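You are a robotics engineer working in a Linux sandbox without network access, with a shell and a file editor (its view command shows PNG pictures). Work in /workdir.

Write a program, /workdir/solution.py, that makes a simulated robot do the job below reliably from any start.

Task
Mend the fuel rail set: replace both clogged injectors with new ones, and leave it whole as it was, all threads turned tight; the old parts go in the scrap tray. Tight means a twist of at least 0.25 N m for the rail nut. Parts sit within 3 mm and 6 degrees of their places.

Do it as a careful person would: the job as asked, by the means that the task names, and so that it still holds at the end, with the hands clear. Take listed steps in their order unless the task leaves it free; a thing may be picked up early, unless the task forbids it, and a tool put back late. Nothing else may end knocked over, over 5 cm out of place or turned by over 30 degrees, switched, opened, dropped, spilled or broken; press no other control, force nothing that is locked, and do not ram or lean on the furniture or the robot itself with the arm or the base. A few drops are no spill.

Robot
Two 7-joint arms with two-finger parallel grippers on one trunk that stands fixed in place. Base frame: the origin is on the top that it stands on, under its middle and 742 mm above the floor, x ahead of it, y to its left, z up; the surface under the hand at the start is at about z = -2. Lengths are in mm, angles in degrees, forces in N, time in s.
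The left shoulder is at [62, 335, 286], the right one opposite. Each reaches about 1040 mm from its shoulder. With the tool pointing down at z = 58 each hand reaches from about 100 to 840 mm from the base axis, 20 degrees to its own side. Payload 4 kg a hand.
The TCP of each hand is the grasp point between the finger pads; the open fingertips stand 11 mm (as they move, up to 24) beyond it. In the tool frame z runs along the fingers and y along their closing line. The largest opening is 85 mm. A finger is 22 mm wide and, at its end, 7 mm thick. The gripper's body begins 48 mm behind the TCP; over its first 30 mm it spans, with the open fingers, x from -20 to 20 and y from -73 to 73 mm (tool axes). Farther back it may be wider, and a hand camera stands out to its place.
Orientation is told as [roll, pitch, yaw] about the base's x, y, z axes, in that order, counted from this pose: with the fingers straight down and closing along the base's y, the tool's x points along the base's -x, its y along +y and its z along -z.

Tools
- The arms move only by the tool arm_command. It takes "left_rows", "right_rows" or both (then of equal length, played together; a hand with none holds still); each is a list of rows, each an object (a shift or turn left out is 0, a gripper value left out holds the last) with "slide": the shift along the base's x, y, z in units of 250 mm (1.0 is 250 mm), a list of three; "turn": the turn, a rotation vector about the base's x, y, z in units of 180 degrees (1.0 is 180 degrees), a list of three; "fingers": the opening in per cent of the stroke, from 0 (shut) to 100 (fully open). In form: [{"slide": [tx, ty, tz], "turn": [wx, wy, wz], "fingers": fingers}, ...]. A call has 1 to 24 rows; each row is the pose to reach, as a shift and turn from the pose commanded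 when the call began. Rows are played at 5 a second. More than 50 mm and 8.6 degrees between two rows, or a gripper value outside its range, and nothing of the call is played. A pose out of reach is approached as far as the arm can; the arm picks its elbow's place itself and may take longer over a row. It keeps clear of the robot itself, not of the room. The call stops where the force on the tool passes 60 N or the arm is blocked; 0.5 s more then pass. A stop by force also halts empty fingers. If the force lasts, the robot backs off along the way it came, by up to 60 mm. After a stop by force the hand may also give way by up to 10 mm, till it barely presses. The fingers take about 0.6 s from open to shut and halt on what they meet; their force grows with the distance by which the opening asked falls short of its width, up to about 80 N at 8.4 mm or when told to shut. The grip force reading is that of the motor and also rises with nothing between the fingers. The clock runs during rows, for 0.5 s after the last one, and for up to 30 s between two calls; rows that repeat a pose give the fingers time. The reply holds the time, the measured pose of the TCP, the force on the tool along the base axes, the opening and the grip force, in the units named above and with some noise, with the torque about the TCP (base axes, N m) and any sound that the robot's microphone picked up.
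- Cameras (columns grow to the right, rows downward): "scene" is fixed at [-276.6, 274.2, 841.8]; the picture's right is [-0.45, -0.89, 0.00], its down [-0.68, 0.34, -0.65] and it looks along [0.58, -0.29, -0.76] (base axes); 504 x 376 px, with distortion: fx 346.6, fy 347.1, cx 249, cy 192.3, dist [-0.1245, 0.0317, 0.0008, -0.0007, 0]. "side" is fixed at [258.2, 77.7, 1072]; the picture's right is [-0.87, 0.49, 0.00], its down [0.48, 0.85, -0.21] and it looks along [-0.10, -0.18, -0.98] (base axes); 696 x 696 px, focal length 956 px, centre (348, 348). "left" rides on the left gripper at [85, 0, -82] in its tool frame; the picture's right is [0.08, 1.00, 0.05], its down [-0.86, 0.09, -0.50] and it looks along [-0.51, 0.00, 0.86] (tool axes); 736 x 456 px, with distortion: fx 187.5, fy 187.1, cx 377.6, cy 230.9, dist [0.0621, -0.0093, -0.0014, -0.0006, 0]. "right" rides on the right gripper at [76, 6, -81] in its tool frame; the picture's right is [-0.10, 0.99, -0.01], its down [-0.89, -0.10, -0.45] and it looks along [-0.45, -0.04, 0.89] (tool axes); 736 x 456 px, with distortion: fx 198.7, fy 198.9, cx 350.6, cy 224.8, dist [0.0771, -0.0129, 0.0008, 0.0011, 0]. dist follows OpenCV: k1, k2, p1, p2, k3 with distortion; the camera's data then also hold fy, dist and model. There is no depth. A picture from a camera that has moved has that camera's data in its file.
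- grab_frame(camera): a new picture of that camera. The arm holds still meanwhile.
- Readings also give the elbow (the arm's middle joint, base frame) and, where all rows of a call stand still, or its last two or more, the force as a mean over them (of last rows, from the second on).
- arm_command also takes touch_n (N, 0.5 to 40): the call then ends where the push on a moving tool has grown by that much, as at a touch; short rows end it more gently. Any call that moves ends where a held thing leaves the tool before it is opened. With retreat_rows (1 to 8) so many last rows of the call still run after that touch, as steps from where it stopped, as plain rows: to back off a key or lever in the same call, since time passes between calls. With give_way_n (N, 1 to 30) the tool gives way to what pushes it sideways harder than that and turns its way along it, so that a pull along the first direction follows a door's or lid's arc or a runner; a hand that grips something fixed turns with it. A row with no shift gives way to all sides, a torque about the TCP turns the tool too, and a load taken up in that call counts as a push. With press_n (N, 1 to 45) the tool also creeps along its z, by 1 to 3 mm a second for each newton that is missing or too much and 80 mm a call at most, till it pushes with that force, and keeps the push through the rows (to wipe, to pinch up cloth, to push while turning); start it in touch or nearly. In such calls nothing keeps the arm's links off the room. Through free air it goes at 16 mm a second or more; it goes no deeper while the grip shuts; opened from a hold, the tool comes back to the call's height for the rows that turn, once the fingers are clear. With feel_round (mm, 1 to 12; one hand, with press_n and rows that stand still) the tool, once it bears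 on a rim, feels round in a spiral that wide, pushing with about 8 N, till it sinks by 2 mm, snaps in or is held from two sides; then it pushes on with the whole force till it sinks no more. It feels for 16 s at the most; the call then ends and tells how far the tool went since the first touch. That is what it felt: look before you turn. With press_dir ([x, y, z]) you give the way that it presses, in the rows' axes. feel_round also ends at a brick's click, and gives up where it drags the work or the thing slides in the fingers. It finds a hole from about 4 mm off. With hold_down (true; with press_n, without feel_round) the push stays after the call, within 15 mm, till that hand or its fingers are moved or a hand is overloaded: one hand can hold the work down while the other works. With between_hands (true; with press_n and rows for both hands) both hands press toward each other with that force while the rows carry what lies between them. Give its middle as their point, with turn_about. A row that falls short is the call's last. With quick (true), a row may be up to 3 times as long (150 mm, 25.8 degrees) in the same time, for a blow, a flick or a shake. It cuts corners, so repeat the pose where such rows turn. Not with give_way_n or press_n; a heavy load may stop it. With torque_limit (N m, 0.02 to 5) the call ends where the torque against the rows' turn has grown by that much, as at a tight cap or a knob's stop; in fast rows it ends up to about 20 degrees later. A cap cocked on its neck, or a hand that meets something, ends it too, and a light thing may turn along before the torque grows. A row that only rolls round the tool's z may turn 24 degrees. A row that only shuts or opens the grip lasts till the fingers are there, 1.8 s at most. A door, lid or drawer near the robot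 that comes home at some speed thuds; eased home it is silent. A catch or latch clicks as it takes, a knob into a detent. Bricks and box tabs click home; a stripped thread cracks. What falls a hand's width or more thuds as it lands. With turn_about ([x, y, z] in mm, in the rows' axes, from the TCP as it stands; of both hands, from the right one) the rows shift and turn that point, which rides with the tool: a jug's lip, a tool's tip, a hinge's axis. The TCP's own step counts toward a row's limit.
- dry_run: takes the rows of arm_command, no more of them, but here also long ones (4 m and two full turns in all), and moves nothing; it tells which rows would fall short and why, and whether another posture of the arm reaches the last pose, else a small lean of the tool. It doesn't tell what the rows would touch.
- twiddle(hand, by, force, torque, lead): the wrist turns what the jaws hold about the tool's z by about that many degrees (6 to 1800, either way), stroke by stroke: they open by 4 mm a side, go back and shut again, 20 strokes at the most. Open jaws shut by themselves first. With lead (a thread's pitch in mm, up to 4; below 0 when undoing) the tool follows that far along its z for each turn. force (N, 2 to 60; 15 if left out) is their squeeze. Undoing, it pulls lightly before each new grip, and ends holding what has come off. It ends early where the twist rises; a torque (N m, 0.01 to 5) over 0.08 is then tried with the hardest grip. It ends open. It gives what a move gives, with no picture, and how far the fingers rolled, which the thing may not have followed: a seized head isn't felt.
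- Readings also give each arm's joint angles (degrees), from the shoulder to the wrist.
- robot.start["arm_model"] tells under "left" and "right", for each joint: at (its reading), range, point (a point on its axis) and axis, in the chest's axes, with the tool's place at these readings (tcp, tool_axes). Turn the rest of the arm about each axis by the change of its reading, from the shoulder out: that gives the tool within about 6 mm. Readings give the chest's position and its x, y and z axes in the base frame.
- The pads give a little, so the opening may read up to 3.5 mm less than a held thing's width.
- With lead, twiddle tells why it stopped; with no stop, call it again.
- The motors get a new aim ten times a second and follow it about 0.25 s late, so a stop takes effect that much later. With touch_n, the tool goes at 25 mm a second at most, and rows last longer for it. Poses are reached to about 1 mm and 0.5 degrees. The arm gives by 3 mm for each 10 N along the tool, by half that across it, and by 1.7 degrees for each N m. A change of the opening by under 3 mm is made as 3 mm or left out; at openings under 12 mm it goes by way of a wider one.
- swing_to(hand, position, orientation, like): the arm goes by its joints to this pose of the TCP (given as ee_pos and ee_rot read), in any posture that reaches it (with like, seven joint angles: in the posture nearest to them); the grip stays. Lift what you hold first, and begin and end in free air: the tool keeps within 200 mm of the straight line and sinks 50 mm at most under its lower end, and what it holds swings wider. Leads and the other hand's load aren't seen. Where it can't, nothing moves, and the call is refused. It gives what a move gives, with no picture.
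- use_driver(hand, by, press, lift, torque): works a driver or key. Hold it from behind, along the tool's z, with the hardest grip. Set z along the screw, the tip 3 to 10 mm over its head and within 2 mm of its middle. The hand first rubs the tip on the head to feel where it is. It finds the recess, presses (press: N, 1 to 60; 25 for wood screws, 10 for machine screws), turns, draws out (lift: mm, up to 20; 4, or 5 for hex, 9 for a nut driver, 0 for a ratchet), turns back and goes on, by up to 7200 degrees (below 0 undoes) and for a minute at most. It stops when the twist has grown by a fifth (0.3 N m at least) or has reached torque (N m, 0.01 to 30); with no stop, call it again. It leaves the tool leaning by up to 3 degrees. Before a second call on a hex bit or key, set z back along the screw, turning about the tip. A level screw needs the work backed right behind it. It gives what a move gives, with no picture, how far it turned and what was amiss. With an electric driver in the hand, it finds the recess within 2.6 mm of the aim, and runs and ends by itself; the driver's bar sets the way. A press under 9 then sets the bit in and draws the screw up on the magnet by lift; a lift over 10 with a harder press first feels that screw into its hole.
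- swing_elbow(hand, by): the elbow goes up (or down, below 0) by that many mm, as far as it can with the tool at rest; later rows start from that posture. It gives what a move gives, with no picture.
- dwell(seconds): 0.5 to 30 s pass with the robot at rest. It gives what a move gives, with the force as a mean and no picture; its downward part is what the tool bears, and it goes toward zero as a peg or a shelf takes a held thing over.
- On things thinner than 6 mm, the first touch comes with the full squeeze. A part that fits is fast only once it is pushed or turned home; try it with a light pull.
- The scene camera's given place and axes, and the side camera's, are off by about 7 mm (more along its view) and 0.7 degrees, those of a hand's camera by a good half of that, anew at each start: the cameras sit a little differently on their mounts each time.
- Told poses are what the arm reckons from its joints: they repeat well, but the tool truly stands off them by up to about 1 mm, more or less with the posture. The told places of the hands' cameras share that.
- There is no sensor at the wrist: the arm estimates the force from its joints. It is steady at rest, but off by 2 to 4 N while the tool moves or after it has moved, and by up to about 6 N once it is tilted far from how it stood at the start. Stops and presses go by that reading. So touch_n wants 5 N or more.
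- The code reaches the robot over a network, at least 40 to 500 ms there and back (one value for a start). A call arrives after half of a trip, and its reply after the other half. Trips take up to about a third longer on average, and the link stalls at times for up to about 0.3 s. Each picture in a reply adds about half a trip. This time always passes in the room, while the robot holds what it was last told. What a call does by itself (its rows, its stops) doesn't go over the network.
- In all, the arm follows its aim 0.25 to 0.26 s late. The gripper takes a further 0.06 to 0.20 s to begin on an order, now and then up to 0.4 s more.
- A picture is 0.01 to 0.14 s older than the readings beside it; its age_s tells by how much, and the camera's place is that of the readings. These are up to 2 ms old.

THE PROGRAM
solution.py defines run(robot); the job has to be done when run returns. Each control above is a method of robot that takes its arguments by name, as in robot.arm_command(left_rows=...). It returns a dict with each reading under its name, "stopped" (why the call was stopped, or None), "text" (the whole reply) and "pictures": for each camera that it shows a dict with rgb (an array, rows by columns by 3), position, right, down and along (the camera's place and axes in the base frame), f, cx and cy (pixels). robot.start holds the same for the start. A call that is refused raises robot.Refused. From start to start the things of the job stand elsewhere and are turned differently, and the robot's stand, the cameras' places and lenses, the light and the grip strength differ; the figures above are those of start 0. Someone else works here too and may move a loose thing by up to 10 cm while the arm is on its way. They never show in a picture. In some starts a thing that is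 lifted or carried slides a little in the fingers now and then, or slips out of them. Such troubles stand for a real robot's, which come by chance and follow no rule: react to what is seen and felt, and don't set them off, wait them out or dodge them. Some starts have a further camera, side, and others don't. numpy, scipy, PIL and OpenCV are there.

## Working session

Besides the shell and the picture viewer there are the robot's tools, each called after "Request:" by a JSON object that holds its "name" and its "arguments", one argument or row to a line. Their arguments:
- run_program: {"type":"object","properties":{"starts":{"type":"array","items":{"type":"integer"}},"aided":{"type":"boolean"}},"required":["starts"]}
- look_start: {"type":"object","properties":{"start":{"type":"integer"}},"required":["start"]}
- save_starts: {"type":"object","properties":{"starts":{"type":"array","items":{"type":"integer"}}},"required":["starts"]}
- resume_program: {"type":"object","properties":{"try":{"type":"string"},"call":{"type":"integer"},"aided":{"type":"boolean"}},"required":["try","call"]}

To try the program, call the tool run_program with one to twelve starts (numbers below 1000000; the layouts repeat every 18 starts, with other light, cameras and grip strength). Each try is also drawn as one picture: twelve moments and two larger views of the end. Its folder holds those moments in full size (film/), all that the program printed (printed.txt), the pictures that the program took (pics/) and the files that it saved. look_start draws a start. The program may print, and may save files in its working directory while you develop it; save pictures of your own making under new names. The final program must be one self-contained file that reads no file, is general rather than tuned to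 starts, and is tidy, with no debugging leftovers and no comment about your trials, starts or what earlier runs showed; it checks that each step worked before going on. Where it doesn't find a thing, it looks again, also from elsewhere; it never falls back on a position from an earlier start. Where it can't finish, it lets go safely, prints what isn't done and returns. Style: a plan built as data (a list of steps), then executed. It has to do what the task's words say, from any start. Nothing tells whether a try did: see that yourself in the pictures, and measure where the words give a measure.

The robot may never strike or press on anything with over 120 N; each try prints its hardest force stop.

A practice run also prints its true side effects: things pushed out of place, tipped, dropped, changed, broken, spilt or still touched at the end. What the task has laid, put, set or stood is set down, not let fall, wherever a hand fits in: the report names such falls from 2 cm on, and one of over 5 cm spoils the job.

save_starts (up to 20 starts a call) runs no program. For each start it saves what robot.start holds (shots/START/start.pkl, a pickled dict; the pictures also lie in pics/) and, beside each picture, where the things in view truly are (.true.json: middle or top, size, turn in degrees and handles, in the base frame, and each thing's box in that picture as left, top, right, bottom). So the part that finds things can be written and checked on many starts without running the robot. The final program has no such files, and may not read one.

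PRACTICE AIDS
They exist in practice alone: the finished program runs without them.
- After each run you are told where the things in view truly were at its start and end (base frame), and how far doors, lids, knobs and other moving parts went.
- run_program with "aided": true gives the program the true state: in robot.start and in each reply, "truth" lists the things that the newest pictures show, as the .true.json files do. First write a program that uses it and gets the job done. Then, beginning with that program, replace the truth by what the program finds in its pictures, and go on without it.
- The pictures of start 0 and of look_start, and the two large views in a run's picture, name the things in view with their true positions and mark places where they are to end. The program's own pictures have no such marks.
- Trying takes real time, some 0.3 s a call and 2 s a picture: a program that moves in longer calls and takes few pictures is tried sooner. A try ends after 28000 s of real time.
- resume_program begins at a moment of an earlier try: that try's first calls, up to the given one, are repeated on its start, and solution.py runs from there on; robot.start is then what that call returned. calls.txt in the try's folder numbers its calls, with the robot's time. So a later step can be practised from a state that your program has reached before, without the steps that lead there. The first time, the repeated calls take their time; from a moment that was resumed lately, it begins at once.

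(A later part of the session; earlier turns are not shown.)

View /workdir/v/a.jpg

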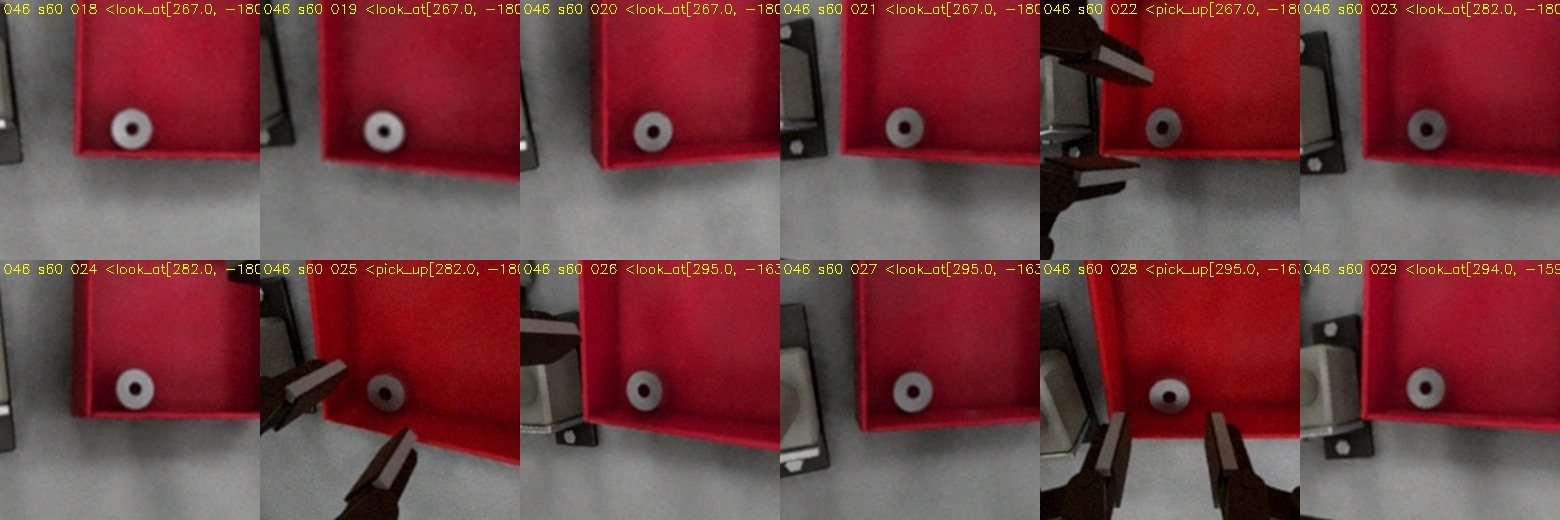

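```bash
cd /workdir && cp solution_041.py.bak solution.py && md5sum solution.py && ls dev/src && wc -l dev/src/* && cat dev/final.sh dev/mk.sh dev/lg.sh
```

```text
8b2de6f7d6635d9e97c8f65658e32f00  solution.py
a_geometry.py
b_robot_model.py
c_views.py
d_parts.py
e_hands.py
f_things.py
g_bench.py
h_worker.py
i_steps.py
   171 dev/src/a_geometry.py
    71 dev/src/b_robot_model.py
   275 dev/src/c_views.py
    52 dev/src/d_parts.py
   387 dev/src/e_hands.py
   372 dev/src/f_things.py
   245 dev/src/g_bench.py
   374 dev/src/h_worker.py
   363 dev/src/i_steps.py
  2310 total
#!/bin/bash
cd /workdir/dev; python3 - <<'P'
import glob,ast,re,collections
s='\n\n\n'.join(open(f).read().strip('\n') for f in sorted(glob.glob('src/[a-z]*.py')))+'\n'
open('/workdir/solution.py','w').write(s)
t=ast.parse(s); words=collections.Counter(re.findall(r'[A-Za-z_]\w*',re.sub(r'""".*?"""|#[^\n]*','',s,flags=re.S)))
names={n.name for n in ast.walk(t) if isinstance(n,(ast.FunctionDef,ast.ClassDef))}|{n.id for n in ast.walk(t) if isinstance(n,ast.Name) and isinstance(n.ctx,ast.Store)}|{n.attr for n in ast.walk(t) if isinstance(n,ast.Attribute) and isinstance(n.ctx,ast.Store)}|{(a.asname or a.name) for n in ast.walk(t) if isinstance(n,(ast.Import,ast.ImportFrom)) for a in n.names}
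print('used once:',[n for n in names if words[n]<2])
for f in ast.walk(t):
    if isinstance(f,ast.FunctionDef):
        loads={n.id for n in ast.walk(f) if isinstance(n,ast.Name) and isinstance(n.ctx,ast.Load)}
        un=[a.arg for a in f.args.args if a.arg not in loads and a.arg!='self']+[n.id for n in ast.walk(f) if isinstance(n,ast.Name) and isinstance(n.ctx,ast.Store) and n.id not in loads and n.id!='_']
        if un: print('unused in',f.name,un)
print('lines',s.count('\n'),'longest',max(map(len,s.split('\n'))))
P
grep -n -i "open(\|pickle\|truth\|debug\|trial\|start [0-9]\|imwrite\|sleep\|print(" ../solution.py; grep -n "#" ../solution.py | cut -c1-150; md5sum ../solution.py
#!/bin/bash
# mk.sh [experiment.py] : builds solution.py with instrumentation
cd /workdir/dev; (for f in src/[a-z]*.py; do cat $f; echo; echo; done; cat dbg.py $@) > ../solution.py; python3 -c "compile(open('/workdir/solution.py').read(),'s','exec')"; date
#!/bin/bash
# lg.sh run from to : compact log lines between call numbers
awk -v a=$2 -v b=$3 '{n=substr($2,2)+0} n>=a && n<=b' /workdir/runs/$1/log.txt | sed 's/  */ /g; s/\[ /[/g; s/ \]/]/g; s/cpu.*//; s/stopped: //; s/^ *[0-9.]* //' | ( [ -z "$Q" ] && sed 's/ q \[[^]]*\]//' || cat ) | cut -c1-${W:-170}
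```

```bash
cd /workdir/dev && cat src/h_worker.py
```

```text
# ---------------------------------------------------------------- looking, taking and putting down

SURVEY = [((280, 130, 380), 75), ((260, 130, 380), -165), ((280, 480, 380), 90)]
WIDER_SURVEY = [((200, 60, 300), 170), ((420, 330, 400), 0), ((150, 560, 300), -10), ((330, 0, 420), 0)]
UNSEEN_SPACE = [box((130, 900), (-450, 450), (-10, 160)), box((380, 900), (-450, 450), (-10, 310))]
CLOSE_LOOKS, FAR_LOOKS = (75, 120, 170, 230), (210, 270, 330)
MEETING_PLACES = np.array([(280, 0, 290), (330, 0, 380), (230, 0, 330), (400, 0, 450),
                           (150, 0, 330), (170, 0, 270), (160, 70, 310), (160, -70, 310)], float)
DETOUR = 5.0
DRAG = 45.0
GIVING_HAND = Solid(gripper_parts(20 + PLAY) + WRIST_PARTS)


def cheapest(options, room_of, least, ample=15.0):
    """The choice with the lowest cost among pairs (cost, choice), where a lack of room adds to the cost."""
    lowest, best = np.inf, None
    for cost, choice in sorted(options, key=lambda option: option[0]):
        if cost >= lowest:
            break
        room = room_of(choice)
        cost += 4 * max(0.0, (ample - room) / (ample - least)) ** 2
        if room >= least and cost < lowest:
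            lowest, best = cost, choice
    if best is None:
        raise NoRoom("there is no pose with room enough")
    return best


def taking_facings(thing, taker, grip):
    """The costs of the facings with which a hand can take a thing out of the other one's grip, and bring it home."""
    return {facing: cost + strain(taker.side, thing.top_grasp(facing, thing.home).tool)
            for facing, cost in thing.facings.items()
            if GIVING_HAND.clearance(thing.top_grasp(facing, grip).tool(hand_points(OPEN / 2)), 12) >= 12}


class Worker:
    """Both hands at the bench."""

    def __init__(self, robot):
        readings = dict(robot.start)
        self.hands = [Hand(robot, name, readings) for name in ("left", "right")]
        self.overviews = {hand: [(robot.start["pictures"][hand.name], self.robot_parts(hand))] for hand in self.hands}
        self.bench, self.tried = None, []
        self.troubles = Trouble, robot.Refused, ValueError

    def other(self, hand):
        return self.hands[hand is self.hands[0]]

    def holder_of(self, thing):
        return next((hand for hand in self.hands if hand.held is thing), None)

    def surroundings(self, *leave_out):
        held = [hand.held for hand in self.hands]
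        return STAND_PARTS + (self.bench.parts([*held, *leave_out]) if self.bench else UNSEEN_SPACE)

    def travel(self, hand, goal, gap=None):
        table = box((-300, 1200), (-1200, 1200), (-99, self.bench.table if self.bench else 0))
        obstacles = Solid(self.surroundings() + self.other(hand).parts() + [table])
        for _ in range(2):
            if hand.is_wound_up():
                with contextlib.suppress(NoRoom):
                    hand.travel(hand.rest, obstacles)
                    hand.unwind()
            hand.travel(goal, obstacles, gap, self.bench and self.bench.hazard)
            if not hand.is_wound_up():
                break

    def send_to_rest(self, hand):
        if not hand.is_at(hand.rest, 10):
            self.travel(hand, hand.rest)
            hand.unwind()

    def go(self, hand, goal, gap=None):
        """Brings a hand to a pose, with the other one out of the way."""
        self.send_to_rest(self.other(hand))
        self.travel(hand, goal, gap)

    def choose(self, options, leave_out=(), least=2.0, ample=15.0):
        """The best of options (cost, hand, tool poses, opening, ...), less its cost. Those tried before cost more."""
        solids = {hand: Solid(self.surroundings(*leave_out) + self.other(hand).parts(self.other(hand).rest))
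                  for hand in self.hands}
        gauge = functools.cache(lambda hand, gap: hand.gauge(solids[hand], gap))

        def cost_of(cost, hand, poses):
            tried = sum(user is hand and norm(pose.at - poses[0].at) < 10 and abs(pose.axes - poses[0].axes).max() < 0.2
                        for user, pose in self.tried)
            return cost + max(strain(hand.side, pose) for pose in poses) + tried

        def room_of(choice):
            hand, poses, gap = choice[:3]
            points = hand_points(round(gap))
            lowest = min((pose(points)[:, 2] + 20 * (points[:, 2] > -20)).min() for pose in poses)
            return min(map(gauge(hand, gap), poses)) if lowest > self.bench.table + 10 else -np.inf

        choice = cheapest([(cost_of(*option[:3]), option[1:]) for option in options], room_of, least, ample)
        self.tried.append((choice[0], choice[1][0]))
        return choice

    def robot_parts(self, hand):
        """What a hand's camera may see of the arms and their loads."""
        return hand.arm_parts() + hand.pose.place(hand.load) + self.other(hand).parts()

    def look(self, hand, thing=None):
        """A view without the robot and, if a thing is looked for, without what could be taken for it."""
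        view = hand.look().without(self.robot_parts(hand) + (self.bench.lookalikes(thing) if thing else STAND_PARTS))
        if thing:
            view.empty = view.without(self.surroundings(thing)).clear
        return view

    def survey(self, spots):
        """Takes overviews from these spots, sets the cameras right, and returns the views of all overviews so far."""
        views = []
        for hand, overviews in self.overviews.items():
            for place, facing in spots:
                self.go(hand, from_above(np.multiply(place, (1, hand.side, 1)), facing * hand.side), OPEN)
                overviews.append((hand.take_picture(), self.robot_parts(hand)))
            hand.calibrate([picture for picture, _ in overviews])
            views += [hand.look(picture).without(parts + STAND_PARTS) for picture, parts in overviews]
        return views

    def look_at(self, place, distances, hands, thing=None, count=2):
        """Views of a place from different sides."""
        views, blockers = [], Solid(self.surroundings(thing))
        poses = [(distance / 100 + norm(tilt) / 25, from_above(place, facing).turned(tilt).backed(distance))
                 for facing in range(0, 360, 30) for distance in distances
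                 for tilt in [ORIGIN] + [25 * turn(Z * way) @ X for way in range(0, 360, 90)]]
        for _ in range(count):
            options = []
            for hand, (cost, pose) in itertools.product(hands, poses):
                eye = pose(hand.mount.at)
                if all(angle_between(eye - place, view.camera.at - place) > 28 for view in views):
                    cost += 3 * (blockers.clearance(np.linspace(place + 12 * Z, eye, 30)) < 2)
                    cost += hand.reach_to(place) / 600 + norm(hand.aim.way_to(pose)[1]) / 500
                    options.append((cost, hand, [pose], hand.gap if hand.held else OPEN))
            hand, (pose,), gap = self.choose(options, least=10, ample=45)
            self.go(hand, pose, gap)
            views.append(self.look(hand, thing))
            hands = [hand]
        return views

    def locate(self, thing):
        """Finds a thing anew, round its last known place or else all over the table, and returns views that show it."""
        table = self.bench.table
        below = np.array([*thing.middle()[:2], table + 12])
        spots = sorted(box((160, 440), (-450, -150, 150, 450), below[2:]), key=lambda spot: norm(spot - below))
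        looks = [(thing.middle(), CLOSE_LOOKS)] * (not thing.lost) + [(spot, FAR_LOOKS) for spot in (below, *spots)]
        for place, distances in looks:
            with contextlib.suppress(NoRoom):
                for _ in range(3):
                    views = self.look_at(place, distances, self.hands, thing)
                    pose, match = thing.find(views, place, distances[0] + 50, table)
                    if match < FAINT_MATCH:
                        break
                    if match > GOOD_MATCH and distances == CLOSE_LOOKS and norm(thing.middle(pose) - place) < 35:
                        thing.seen_at(pose)
                        return views
                    place, distances = thing.middle(pose), CLOSE_LOOKS
        raise Trouble(f"the {thing.name} is nowhere to be seen")

    def close_on(self, hand, thing, grasp):
        """Goes the last way to a grasp and shuts the fingers."""
        hand.settle(grasp.tool.backed(20))
        if hand.feel(grasp.tool.at - hand.aim.at):
            if norm(hand.pose.at - grasp.tool.at) > 4:
                raise Trouble(f"the fingers met something on their way to the {thing.name}")
            hand.settle(hand.pose.backed(1.5))
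        hand.set_gap(0)
        if not -3.5 < hand.gap - grasp.width < 8:
            raise Trouble(f"the fingers did not shut on the {thing.name}")

    def lift(self, hand, thing, grasp, distance=30):
        """Draws a gripped thing straight up."""
        hand.take(thing, grasp)
        if thing.mounted:
            thing.mounted, thing.taker, thing.home = False, hand, thing.home or hand.pose @ hand.grip
        goal = hand.aim.moved(distance * Z)
        hand.shift(distance * Z, 2)
        if not hand.is_at(goal, 5):
            hand.ease_off()
            thing.mounted = norm(hand.leave().pose.at - thing.home.at) < 10
            raise Trouble(f"the {thing.name} does not come up")

    def drag_out(self, thing):
        """Draws a thing out of a cramped place, under the tips of the shut fingers."""
        points, obstacles, options = wireframe(thing.parts(), 10), Solid(self.surroundings(thing)), []
        ways = [turn(Z * way) @ X for way in range(0, 360, 20)]
        way = max(ways, key=lambda way: sum(obstacles.clearance(points + far * way) / far for far in (8, 20, DRAG)))
        top, tips = np.array([*thing.middle()[:2], points[:, 2].max()]), box((-9, 9), (-5, 5), (fingertip(0),))
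        for facing, tilt in itertools.product(range(0, 360, 20), [ORIGIN, *(20 * np.array(ways[::2]))]):
            tool = from_above(ORIGIN, facing).turned(tilt)
            tool = tool.moved(top - np.average(tool(tips), axis=0, weights=np.exp(-tool(tips)[:, 2])))
            poses = [tool.moved(shift) for shift in (20 * Z, ORIGIN, DRAG / 2 * way, DRAG * way)]
            options += [(norm(tilt) / 10 + hand.reach_to(top) / 600, hand, poses, 1) for hand in self.hands]
        hand, poses, gap = self.choose(options, [thing], least=0, ample=8)
        self.go(hand, poses[0], gap)
        if hand.feel(-34 * Z):
            hand.shift(-4 * Z)
            hand.shift(DRAG * way, 4, touch_n=30)
            thing.pose = thing.pose.moved(DRAG / 2 * way)
        hand.move(hand.aim.moved(25 * Z), 12)

    def pick_up(self, thing, cost_of=lambda hand, hold, grip: 0.0):
        """Takes a loose thing by the best grasp, with cost_of added, and returns the hand."""
        views = self.locate(thing)

        def choose(keep=None):
            options = []
            for hand, grasp in itertools.product(self.hands, thing.grasps(self.bench.table)):
                poses = [grasp.tool.backed(distance) for distance in (0, 20, 40)]
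                cost = grasp.cost + cost_of(hand, grasp.hold, grasp.tool.inverse() @ thing.pose)
                cost -= hand is keep and hand.is_at(poses[-1], 10)
                options += [(cost + extra, hand, poses, grasp.width + play, grasp)
                            for play, extra in ((PLAY, 0), (PLAY / 2, 4))]
            try:
                return self.choose(options, [thing], least=-1, ample=8)
            except NoRoom:
                if self.bench.is_in_tray(thing):
                    raise
            self.drag_out(thing)
            raise Trouble(f"the {thing.name} lay too cramped to be gripped")

        hand, poses, gap, grasp = choose()
        self.go(hand, poses[-1], gap)
        views.append(self.look(hand, thing))
        pose, match = thing.fit(views, thing.pose)
        if min(match, thing.fit(views[-1:], pose)[1]) >= FAINT_MATCH:
            thing.seen_at(pose)
        elif sample(views[-1].empty, views[-1].project(thing.middle() + lathe((0, 6)))).all():
            raise Trouble(f"the {thing.name} is no longer where it was")
        self.tried.pop()
        hand, poses, gap, grasp = choose(hand)
        if not hand.is_at(poses[-1], 10) or abs(hand.gap - gap) > 3:
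            self.go(hand, poses[-1], gap)
        self.close_on(hand, thing, grasp)
        self.lift(hand, thing, grasp)
        return hand

    def fetch(self, thing):
        """Gets a thing into a hand that holds it by its top and can bring it home, and returns that hand."""
        def cost_of(hand, hold, grip):
            if hold == "top":
                costs = [strain(hand.side, home @ grip.inverse()) + (thing.taker is self.other(hand))
                         for home in thing.homes()]
            else:
                costs = taking_facings(thing, self.other(hand), grip).values() if hold == "side" else []
            return min([DETOUR, *costs])

        for _ in range(6):
            hand = self.holder_of(thing) or self.pick_up(thing, cost_of)
            if cost_of(hand, hand.grasp.hold, hand.grip) >= DETOUR:
                self.park(hand, [thing.taker] if thing.taker else self.hands)
            elif hand.grasp.hold == "side":
                return self.hand_over(hand, self.other(hand))
            else:
                return hand
        raise Trouble(f"no hand can bring the {thing.name} to its place")

    def let_go(self, hand):
        """Opens the fingers and draws back."""
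        if hand.held:
            hand.leave()
        hand.set_gap(min(hand.gap + PLAY, OPEN))
        hand.move(hand.aim.backed(35), 12)

    def park(self, hand, reachers):
        """Sets the held thing down, best where these hands can reach it and after a short way over bare table."""
        thing, options = hand.held, []
        tool = Pose(ORIGIN, tilted(hand.aim.axes, 180) if hand.grasp.laying is None else hand.grasp.laying)
        tool = tool.moved(-thing.middle(tool @ hand.grip) * (1, 1, 0) - tool(np.vstack(hand.load))[:, 2].min() * Z)
        next_grasp = min(replace(thing, pose=tool @ hand.grip).grasps(0), key=lambda grasp: grasp.cost)
        tools = [tool, next_grasp.tool] if next_grasp.hold == "awkward" else [tool]
        footprint, room_at = wireframe([tool(np.vstack(hand.load))], 30), self.bench.free_room([thing])
        for place in box(range(120, 640, 25), range(-575, 576, 25), (self.bench.table,)):
            if room_at(place[None]) > 35 and 250 < hand.reach_to(place) < 700:
                way = norm(place - hand.aim.at) * (1 + 2 * np.mean(room_at(np.linspace(hand.aim.at, place)) < 5))
                missed = sum(not 250 < user.reach_to(place) < 660 for user in reachers)
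                for yaw in range(0, 360, 15 if thing is self.bench.rail else 45):
                    room = room_at(upright(place, yaw)(footprint)).min()
                    if room > 15:
                        cost = (way + abs(wrap(yaw))) / 400 + max(0, 3 - room / 20) ** 2 + 2 * DETOUR * missed
                        options.append((cost, hand, [upright(place, yaw) @ tool for tool in tools], hand.gap + PLAY))
        tool = self.choose(options, least=10, ample=40)[1][0]
        self.go(hand, tool.moved(22 * Z))
        hand.check_grip()
        if not hand.feel((self.bench.table - 20 - hand.aim(hand_points(round(hand.gap)))[:, 2].min()) * Z):
            raise Trouble(f"the {thing.name} did not come down on the table")
        self.let_go(hand)

    def lower_home(self, hand, above, slack, offsets, force=TOUCH):
        """Lowers the held thing to within slack of its home's height; where it lands higher, tries beside."""
        thing, options = hand.held, []
        for home in thing.homes():
            tool = hand.tool_for_load(home).moved((above + 10) * Z)
            options.append((abs(joints_for(hand.side, tool)[6]) / 200, hand, [tool], hand.gap + PLAY, home))
        _, (hover,), _, home = self.choose(options, least=-3, ample=3)
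        self.go(hand, hover)
        for dx, dy, yaw in offsets:
            if not hand.check_grip():
                raise Trouble(f"the {thing.name} has turned in the fingers")
            tool = hand.tool_for_load(home)
            hand.settle(tool.nudged((dx, dy, 0, 0, 0, yaw)).moved(above * Z))
            hand.feel(-(above + 8) * Z, force)
            if hand.pose.at[2] < tool.at[2] + slack:
                return
            hand.shift((tool.at[2] + above - hand.pose.at[2]) * Z)
        raise Trouble(f"the {thing.name} does not go into its place")

    def meeting_poses(self, giver, taker):
        """Where one hand holds out its thing, where the other takes it by its top, and with which facing."""
        thing, options, places = giver.held, [], zip(MEETING_PLACES, self.bench.hazard(MEETING_PLACES))
        facings = taking_facings(thing, taker, giver.grip)
        facings = {facing: cost for facing, cost in facings.items() if cost < min(facings.values()) + 1}
        for (place, hazard), toward, rise, roll in itertools.product(places, (70, 90, 110, 130), (15, 35, 55, 75),
                                                                     range(0, 360, 20)):
            axis = turn(Z * toward * taker.side) @ turn(Y * -rise) @ X
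            pose = Pose(place, axes_from(axis, Z) @ turn(Z * roll))
            giving = giver.tool_for_load(pose)
            cost = strain(giver.side, giving) + hazard / 2
            if cost < 4:
                for facing, extra in facings.items():
                    taking = thing.top_grasp(facing, pose).tool
                    options.append((cost + extra + strain(taker.side, taking), (giving, taking, facing)))
        room = {hand: hand.gauge(Solid(self.surroundings()), OPEN / 2) for hand in self.hands}
        return cheapest(options, lambda choice: min(room[giver](choice[0]), room[taker](choice[1])), 25, 50)

    def see_held_out(self, giver, taker, taking):
        """Fits a thing that may have slid in one hand. The other looks from two sides and ends ready to take it."""
        thing, gap, views = giver.held, giver.held.top_width + 2 * PLAY, []
        asides = [taking.nudged((0, 0, 0, *change)).backed(distance) for distance in (40, 80)
                  for change in (70 * Z, -70 * Z, -35 * Y, 35 * X, -35 * X)]
        room = taker.gauge(Solid(self.surroundings() + giver.parts()), gap)
        for pose in cheapest([(strain(taker.side, pose), pose) for pose in asides], room, 10), taking.backed(30):
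            self.travel(taker, pose, gap)
            views.append(self.look_between(taker))
        views.append(self.look_between(giver))
        tips, expected = giver.pose.backed(4 - fingertip(giver.gap)), giver.pose @ giver.grip
        slid = [tips.nudged((aside, 0, sunk, 0, tilt, 0)) @ tips.inverse() @ expected
                for aside, sunk, tilt in itertools.product((-4, 0, 4), (-3, 1, 5, 9), range(-24, 25, 8))]
        slid.sort(key=lambda pose: -thing.overlap(views, pose))
        return max((thing.fit(views, pose) for pose in [expected] + slid[:8]), key=lambda fit: fit[1])

    def hand_over(self, giver, taker):
        """Passes a thing that is held by its side to a hand that takes it by its top."""
        thing = giver.held
        giving, taking, facing = self.meeting_poses(giver, taker)
        self.go(giver, giving)
        thing.pose, match = self.see_held_out(giver, taker, taking)
        if match < FAINT_MATCH - 0.1:
            self.park(giver, self.hands)
            raise Trouble(f"the {thing.name} did not lie in the hand as expected")
        giver.grip, grasp = giver.pose.inverse() @ thing.pose, thing.top_grasp(facing)
        self.close_on(taker, thing, grasp)
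        taker.take(thing, grasp)
        self.let_go(giver)
        views = [self.look_between(hand) for hand in (taker, giver)]
        taker.know_grip(thing.fit_in_hand([view.seen_from(taker.pose) for view in views], taker.grip), views[0])
        return taker

    def look_between(self, hand):
        other = self.other(hand)
        return hand.look().without(other.pose.place(gripper_parts(other.gap)))

    def draw_back(self):
        """Takes the hands away from whatever they were at. An empty one lets go first; a load is to be gripped anew."""
        for hand in sorted(self.hands, key=lambda hand: bool(hand.held)):
            if not hand.is_at(hand.rest, 10):
                if hand.held:
                    hand.grasp.hold, hand.grasp.laying = "awkward", None
                else:
                    hand.set_gap(min(hand.gap + PLAY / 2, OPEN))
                way = 30 * (Z if hand.held else -hand.aim.axes[:, 2])
                room = hand.gauge(Solid(self.other(hand).arm_parts() + STAND_PARTS))
                if room(hand.aim.moved(way)) > min(room(hand.aim) - 3, 10):
                    hand.shift(way, 6)
```

```bash
cd /workdir/dev && cat src/i_steps.py
```

```text
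# ---------------------------------------------------------------- the steps

PITCH, STROKE, SHORT_STROKE = 1.25, 260, 19
STROKES = [(STROKE, 0)] + [(span, way * (STROKE - span) / 2) for span in (170, 130, 90) for way in (-1, 0, 1)]
TIGHT, TWIST_ERROR, AMPLE_TWIST, TWIST_LIMIT = 0.25, 0.02, 0.4, 0.6
PUSH_LIMIT = 50.0
FAR_TRAY = 14.0


def ring_offsets(*radii):
    return [(0, 0, 0)] + [turn(Z * way) @ (radius, 0, 0) for radius in radii for way in (0, 180, 60, 240, 120, 300)]


def find_everything(worker):
    views = worker.survey(SURVEY)
    try:
        worker.bench = Bench(views)
    except Trouble:
        worker.bench = Bench(worker.survey(WIDER_SURVEY))


def choose_stroke(worker, nut):
    """The hand that can best turn a nut on its stud, the heading in the middle of its stroke, and the stroke's span."""
    options = []
    for hand, (span, middle) in itertools.product(worker.hands, STROKES):
        middle += heading(nut.pose.at - hand.shoulder)
        poses = [nut.top_grasp(middle + angle, upright(nut.pose.at + rise * Z)).tool
                 for rise in (0, 38) for angle in np.linspace(-span, span, 14) / 2]
        cost = (STROKE - span) / 40 + hand.reach_to(nut.pose.at) / 300
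        options.append((cost, hand, poses, nut.top_width + PLAY, middle, span))
    hand, _, _, middle, span = worker.choose(options, [nut, worker.bench.rail], ample=6)
    return hand, middle, span


def look_at_nut(worker, hand, nut, middle, stroke):
    """Finds a nut on its stud from three sides, ends above it where the stroke begins, and returns the views."""
    worker.go(hand, from_above(nut.pose.at + 55 * Z, middle), OPEN)
    views = [hand.look()]
    for angle in (stroke / 2, -stroke):
        hand.roll(angle)
        hand.move(hand.aim)
        views.append(hand.look())
    pose, match = nut.find(views, nut.middle(), 0, worker.bench.table)
    if match < GOOD_MATCH - 0.1 or pose.axes[2, 2] < 0.7:
        worker.locate(nut)
        nut.mounted = nut.home is None or norm(nut.pose.at - nut.home.at) < 15
        raise Trouble("the nut is not seen on its stud")
    nut.pose = pose
    return views


def grip_nut(worker, hand, nut, higher=0.0):
    grasp = nut.top_grasp(heading(hand.aim.axes[:, 0]), nut.pose.moved(higher * Z))
    hand.set_gap(grasp.width + PLAY)
    worker.close_on(hand, nut, grasp)


def regrip_nut(hand, angle):
    """Lets go of a nut, rolls the hand and grips it again."""
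    width = hand.gap
    hand.set_gap(width + PLAY)
    hand.roll(angle)
    hand.set_gap(0)
    if abs(hand.gap - width) > 3.5:
        raise Trouble("the nut is no longer between the fingers")


def unscrew(worker, number):
    bench, nut = worker.bench, worker.bench.nuts[number]
    hand, middle, span = choose_stroke(worker, nut)
    views = look_at_nut(worker, hand, nut, middle, span)
    bench.fit_to_ear(views, number)
    grip_nut(worker, hand, nut)
    grip = nut.top_grasp(0, upright(ORIGIN)).tool.inverse()
    for _ in range(0, 12 * 360, span):
        before = hand.pose @ grip
        if hand.roll(span, span / 360 * PITCH):
            raise Trouble("the nut does not turn")
        nut.pose = hand.pose @ grip
        if nut.pose.at[2] > bench.studs[number][2] + 4 and not hand.is_held_down():
            break
        regrip_nut(hand, -span)
    else:
        raise Trouble("the nut does not come off")
    hand.feel(-8 * Z)
    nut.pose = hand.pose @ grip
    nut.home = nut.pose.moved((before.at - nut.pose.at) * (0.5, 0.5, 0))
    worker.lift(hand, nut, Grasp(hand.pose, hand.gap), 25)


def put_aside(worker, thing):
    worker.park(worker.fetch(thing), [thing.taker])


def take_off_nut(worker, number):
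    nut = worker.bench.nuts[number]
    if nut.mounted:
        unscrew(worker, number)
    put_aside(worker, nut)


def reach_for(worker, thing, cost_of):
    """Brings a hand above a thing on the set, and returns it with its grasp. An arm pulls best close in."""
    costs = {hand: cost_of(hand) + max(0, hand.reach_to(thing.pose.at) - 430) / 12 for hand in worker.hands}
    options = [(costs[hand] + grasp.cost, hand, [grasp.tool], grasp.width + PLAY, grasp)
               for hand in worker.hands for grasp in thing.grasps(worker.bench.table)]
    hand, _, gap, grasp = worker.choose(options, [thing])
    worker.go(hand, grasp.tool.backed(45), gap)
    return hand, grasp


def take_off_rail(worker):
    bench, rail = worker.bench, worker.bench.rail
    if rail.mounted:
        bench.fit_to_studs()
        hand, grasp = reach_for(worker, rail, lambda hand: hand.reach_to(bench.tray.at) / 1000)
        worker.close_on(hand, rail, grasp)
        worker.lift(hand, rail, grasp)
    put_aside(worker, rail)


def choose_tray_place(worker, hand, injector, grip):
    """A tool pose that lays an injector in the tray, and its cost; the flatter, the better."""
    tray, gap, options = worker.bench.tray, (hand.gap if hand.held else injector.top_width) + PLAY, []
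    for tilt, way, roll in itertools.product((62, 52, 40, 27, 15), range(0, 360, 30), range(0, 360, 45)):
        ahead, across = (turn(Z * way) @ tray.axes).T[:2]
        tool = from_above(ORIGIN, heading(ahead) + roll).turned(across * -tilt)
        middle, lowest = injector.middle(tool @ grip), np.vstack(injector.parts(tool @ grip))[:, 2].min()
        cost = (middle[2] - lowest) / 6 + tilt / 100 + 0.5 * abs(tool.axes[2, 1])
        for aside in (-24, 24, 0):
            placed = tool.moved(tray.at + aside * across - middle * (1, 1, 0) + (5 - lowest) * Z)
            poses = [placed, placed.moved(40 * Z), placed.backed(35)]
            options.append((cost + (aside == 0), hand, poses, gap, cost))
    _, (tool, *_), _, cost = worker.choose(options, least=4, ample=12)
    return tool, cost + strain(hand.side, tool)


def tray_cost(worker, hand, injector, grip):
    try:
        cost = choose_tray_place(worker, hand, injector, grip)[1]
    except NoRoom:
        return FAR_TRAY
    worker.tried.pop()
    return min(cost, FAR_TRAY)


def pull_injector(worker, injector):
    grip = injector.top_grasp(0, upright(ORIGIN)).tool.inverse()
    costs = {hand: tray_cost(worker, hand, injector, grip) + FAR_TRAY * (hand is injector.taker)
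             for hand in worker.hands}
    hand, grasp = reach_for(worker, injector, costs.get)
    if Injector(injector.pose, injector.scale).overlap([hand.look()]) > 0.3:
        raise Trouble("the injector that was taken for clogged looks good")
    worker.close_on(hand, injector, grasp)
    worker.lift(hand, injector, grasp)


def look_at_tray(worker, hand):
    """Finds the tray anew, and returns the view that shows it."""
    bench = worker.bench
    for distances in ((150, 190), FAR_LOOKS[1:]):
        views = worker.look_at(bench.tray.at, distances, [hand], count=1)
        found = find_tray(views, bench.table)
        if found and TRAY_SIDES[0] < 2 * found[1] < TRAY_SIDES[1]:
            bench.tray, bench.tray_half = found
            return views
    raise Trouble("the scrap tray is not in view")


def scrap_injector(worker, number):
    bench = worker.bench
    injector = bench.seated[bench.clogged_seats[number]]
    if injector.mounted:
        pull_injector(worker, injector)
    try:
        hand = (worker.holder_of(injector)
                or worker.pick_up(injector, lambda hand, *_: hand.reach_to(bench.tray.at) / 200))
    except NoRoom:
        if bench.is_in_tray(injector):
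            print("A clogged injector has fallen into the tray, where no hand fits round it.")
            return
        raise
    if tray_cost(worker, hand, injector, hand.grip) >= FAR_TRAY:
        worker.park(hand, worker.hands)
        hand = worker.pick_up(injector, lambda other, *_: FAR_TRAY * (other is hand))
    look_at_tray(worker, hand)
    tool = choose_tray_place(worker, hand, injector, hand.grip)[0]
    worker.go(hand, tool.moved(60 * Z))
    hand.move(tool.moved(20 * Z))
    if hand.feel(-22 * Z) and not hand.is_at(tool, 12):
        raise Trouble("the injector did not come down in the tray")
    worker.let_go(hand)
    others = [part for other in bench.seated if other is not injector for part in other.parts()]
    views = [view.without(others) for view in look_at_tray(worker, hand)]
    pose, match = injector.find(views, injector.middle(), 50, bench.table)
    if match > FAINT_MATCH:
        injector.pose = pose
    if not bench.is_in_tray(injector):
        injector.lost = True
        raise Trouble("the injector does not lie in the tray")


def snap_in(worker, hand):
    """Presses the held injector home in its seat and lets go of it."""
    hand.snapped = False
    worker.lower_home(hand, 19, 6, ring_offsets(2.2, 4.2), 15)
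    hand.press(PUSH_LIMIT)
    if not hand.snapped:
        raise Trouble("the injector does not snap into its seat")
    injector = hand.leave()
    injector.pose, injector.mounted = injector.home, True
    worker.let_go(hand)


def look_at_seat(worker, injector):
    """Finds a seated injector's pose from straight above, where its connector stands out."""
    middle, options = injector.middle(), []
    for hand, facing, height in itertools.product(worker.hands, range(0, 360, 20), (120, 150, 190)):
        tool = from_above(ORIGIN, facing)
        tool = tool.moved(middle + height * Z - tool(hand.mount.at))
        shift, vector = hand.aim.way_to(tool)
        options.append((height / 60 + norm(shift) / 300 + norm(vector) / 300, hand, [tool], OPEN))
    hand, (tool,), _ = worker.choose(options, least=10, ample=25)
    worker.go(hand, tool, OPEN)
    views = [hand.look()]
    turned = [injector.home.turned(Z * yaw) for yaw in range(0, 360, 10)]
    pose = max(turned, key=lambda pose: injector.overlap(views, pose))
    x = align(views, lambda x: injector.outlines(pose.nudged((x[0], x[1], 0, 0, 0, x[2])))[:1], (3, 3, 15))[0]
    if injector.overlap(views, pose.nudged((x[0], x[1], 0, 0, 0, x[2]))) < 0.5:
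        raise Trouble("the new injector is not seen in its seat")
    injector.pose = pose.turned(Z * x[2])


def fit_new_injector(worker, number):
    """Puts a new injector in, and again as long as its connector does not point like the others."""
    bench = worker.bench
    injector = bench.spares[number]
    injector.home = bench.seated[bench.clogged_seats[number]].home
    for slack in (3.0, 3.5, 4.0, 5.0):
        if not injector.mounted:
            snap_in(worker, worker.fetch(injector))
        look_at_seat(worker, injector)
        if abs(injector.pose.way_to(injector.home)[1][2]) < slack:
            return
        hand, grasp = reach_for(worker, injector, lambda hand: norm(hand.aim.at - injector.pose.at) / 300)
        worker.close_on(hand, injector, grasp)
        worker.lift(hand, injector, grasp, 18)
    raise Trouble("the injector's connector does not point the right way")


def put_back_rail(worker):
    rail = worker.bench.rail
    if not rail.mounted:
        hand = worker.fetch(rail)
        worker.lower_home(hand, 22, 6, ring_offsets(1.6) + [(0, 0, 0.6), (0, 0, -0.6)] + ring_offsets(3.2), 15)
        hand.snapped = False
        hand.press(20)
        if not hand.is_at(hand.tool_for_load(rail.home), 4.5):
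            raise Trouble("the rail is not down on its posts")
        rail.mounted = True
        worker.let_go(hand)


def start_nut(worker, nut):
    """Sets a nut on its stud and turns it until the thread holds it."""
    hand = worker.fetch(nut)
    worker.lower_home(hand, 10, 2, ring_offsets(1.6, 3.0))
    nut.mounted = True
    hand.leave()
    hand.roll(-120, -PITCH / 3, torque_limit=TWIST_LIMIT)
    worker.let_go(hand)


def turn_down(worker, hand, nut, span, height):
    """Turns a nut down from this height, to the twist limit or past the turns it needs."""
    grip_nut(worker, hand, nut, 3)
    grip, lowest = hand.pose.inverse() @ nut.pose, hand.aim.at[2] - max(height, 0)
    for _ in range(0, int(max(height + 0.5, 2) / PITCH * 360), span):
        if hand.roll(-span, max(-span / 360 * PITCH, lowest - hand.aim.at[2]), torque_limit=TWIST_LIMIT):
            break
        regrip_nut(hand, span)
    nut.pose = hand.pose @ grip
    worker.let_go(hand)


def tighten(worker, hand, nut, span):
    """Tightens a nut in short strokes until the twist is ample or the wrist is at its end; returns the greatest."""
    grip_nut(worker, hand, nut, 3)
    twist = 0.0
    for angle in [2, 4, 8] + [SHORT_STROKE] * (span // SHORT_STROKE - 1):
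        twist = max(twist, hand.twist_met(-angle))
        if twist >= AMPLE_TWIST:
            break
    worker.let_go(hand)
    return twist


def screw_on_nut(worker, number):
    """Turns a nut down in rounds, until a round with the hardest grip no longer sinks it, and measures its twist."""
    nut, seat, last = worker.bench.nuts[number], worker.bench.studs[number][2], np.inf
    if not nut.mounted:
        start_nut(worker, nut)
    hand, middle, span = choose_stroke(worker, nut)
    look_at_nut(worker, hand, nut, middle, -span)
    while nut.pose.at[2] < last - 0.9:
        last = nut.pose.at[2]
        turn_down(worker, hand, nut, span, last - seat)
        look_at_nut(worker, hand, nut, middle, -span)
    if nut.pose.at[2] > seat + 3.5:
        unscrew(worker, number)
        raise Trouble("the nut does not go down on the rail")
    nut.twist = tighten(worker, hand, nut, span)
    print(f"A rail nut has taken a twist of {nut.twist:.2f} N m.")


def clear_hands(worker):
    """Sets down whatever is still held and brings both hands to rest."""
    for hand in sorted(worker.hands, key=lambda hand: bool(hand.held)):
        if hand.held:
            worker.park(hand, [hand])
        worker.send_to_rest(hand)


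PLAN = [("find the set, the tray and the new injectors", find_everything),
        ("take off the first rail nut", take_off_nut, 0),
        ("take off the second rail nut", take_off_nut, 1),
        ("take off the rail", take_off_rail),
        ("scrap the first clogged injector", scrap_injector, 0),
        ("scrap the second clogged injector", scrap_injector, 1),
        ("fit the first new injector", fit_new_injector, 0),
        ("fit the second new injector", fit_new_injector, 1),
        ("put the rail back", put_back_rail),
        ("screw the first rail nut on tight", screw_on_nut, 0),
        ("screw the second rail nut on tight", screw_on_nut, 1),
        ("bring the hands clear", clear_hands)]
ATTEMPTS = 8


def carry_out(worker, title, step, *arguments):
    """Tries a step until it has worked, and tells whether it has. Each step takes up from the state that it finds."""
    worker.tried.clear()
    for _ in range(ATTEMPTS):
        try:
            step(worker, *arguments)
            return True
        except worker.troubles as trouble:
            print(f"Trouble in the step '{title}': {trouble}.")
            with contextlib.suppress(*worker.troubles):
                worker.draw_back()
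    return False


def run(robot):
    worker = Worker(robot)
    for number, step in enumerate(PLAN):
        if not carry_out(worker, *step):
            carry_out(worker, *PLAN[-1])
            print("Not done: " + "; ".join(title for title, *_ in PLAN[number:-1] or [step]) + ".")
            return
    if min(nut.twist for nut in worker.bench.nuts) < TIGHT + TWIST_ERROR:
        print("Not done: the pads slip on a rail nut before it is surely tight.")
    else:
        print("The fuel rail set is mended.")
```

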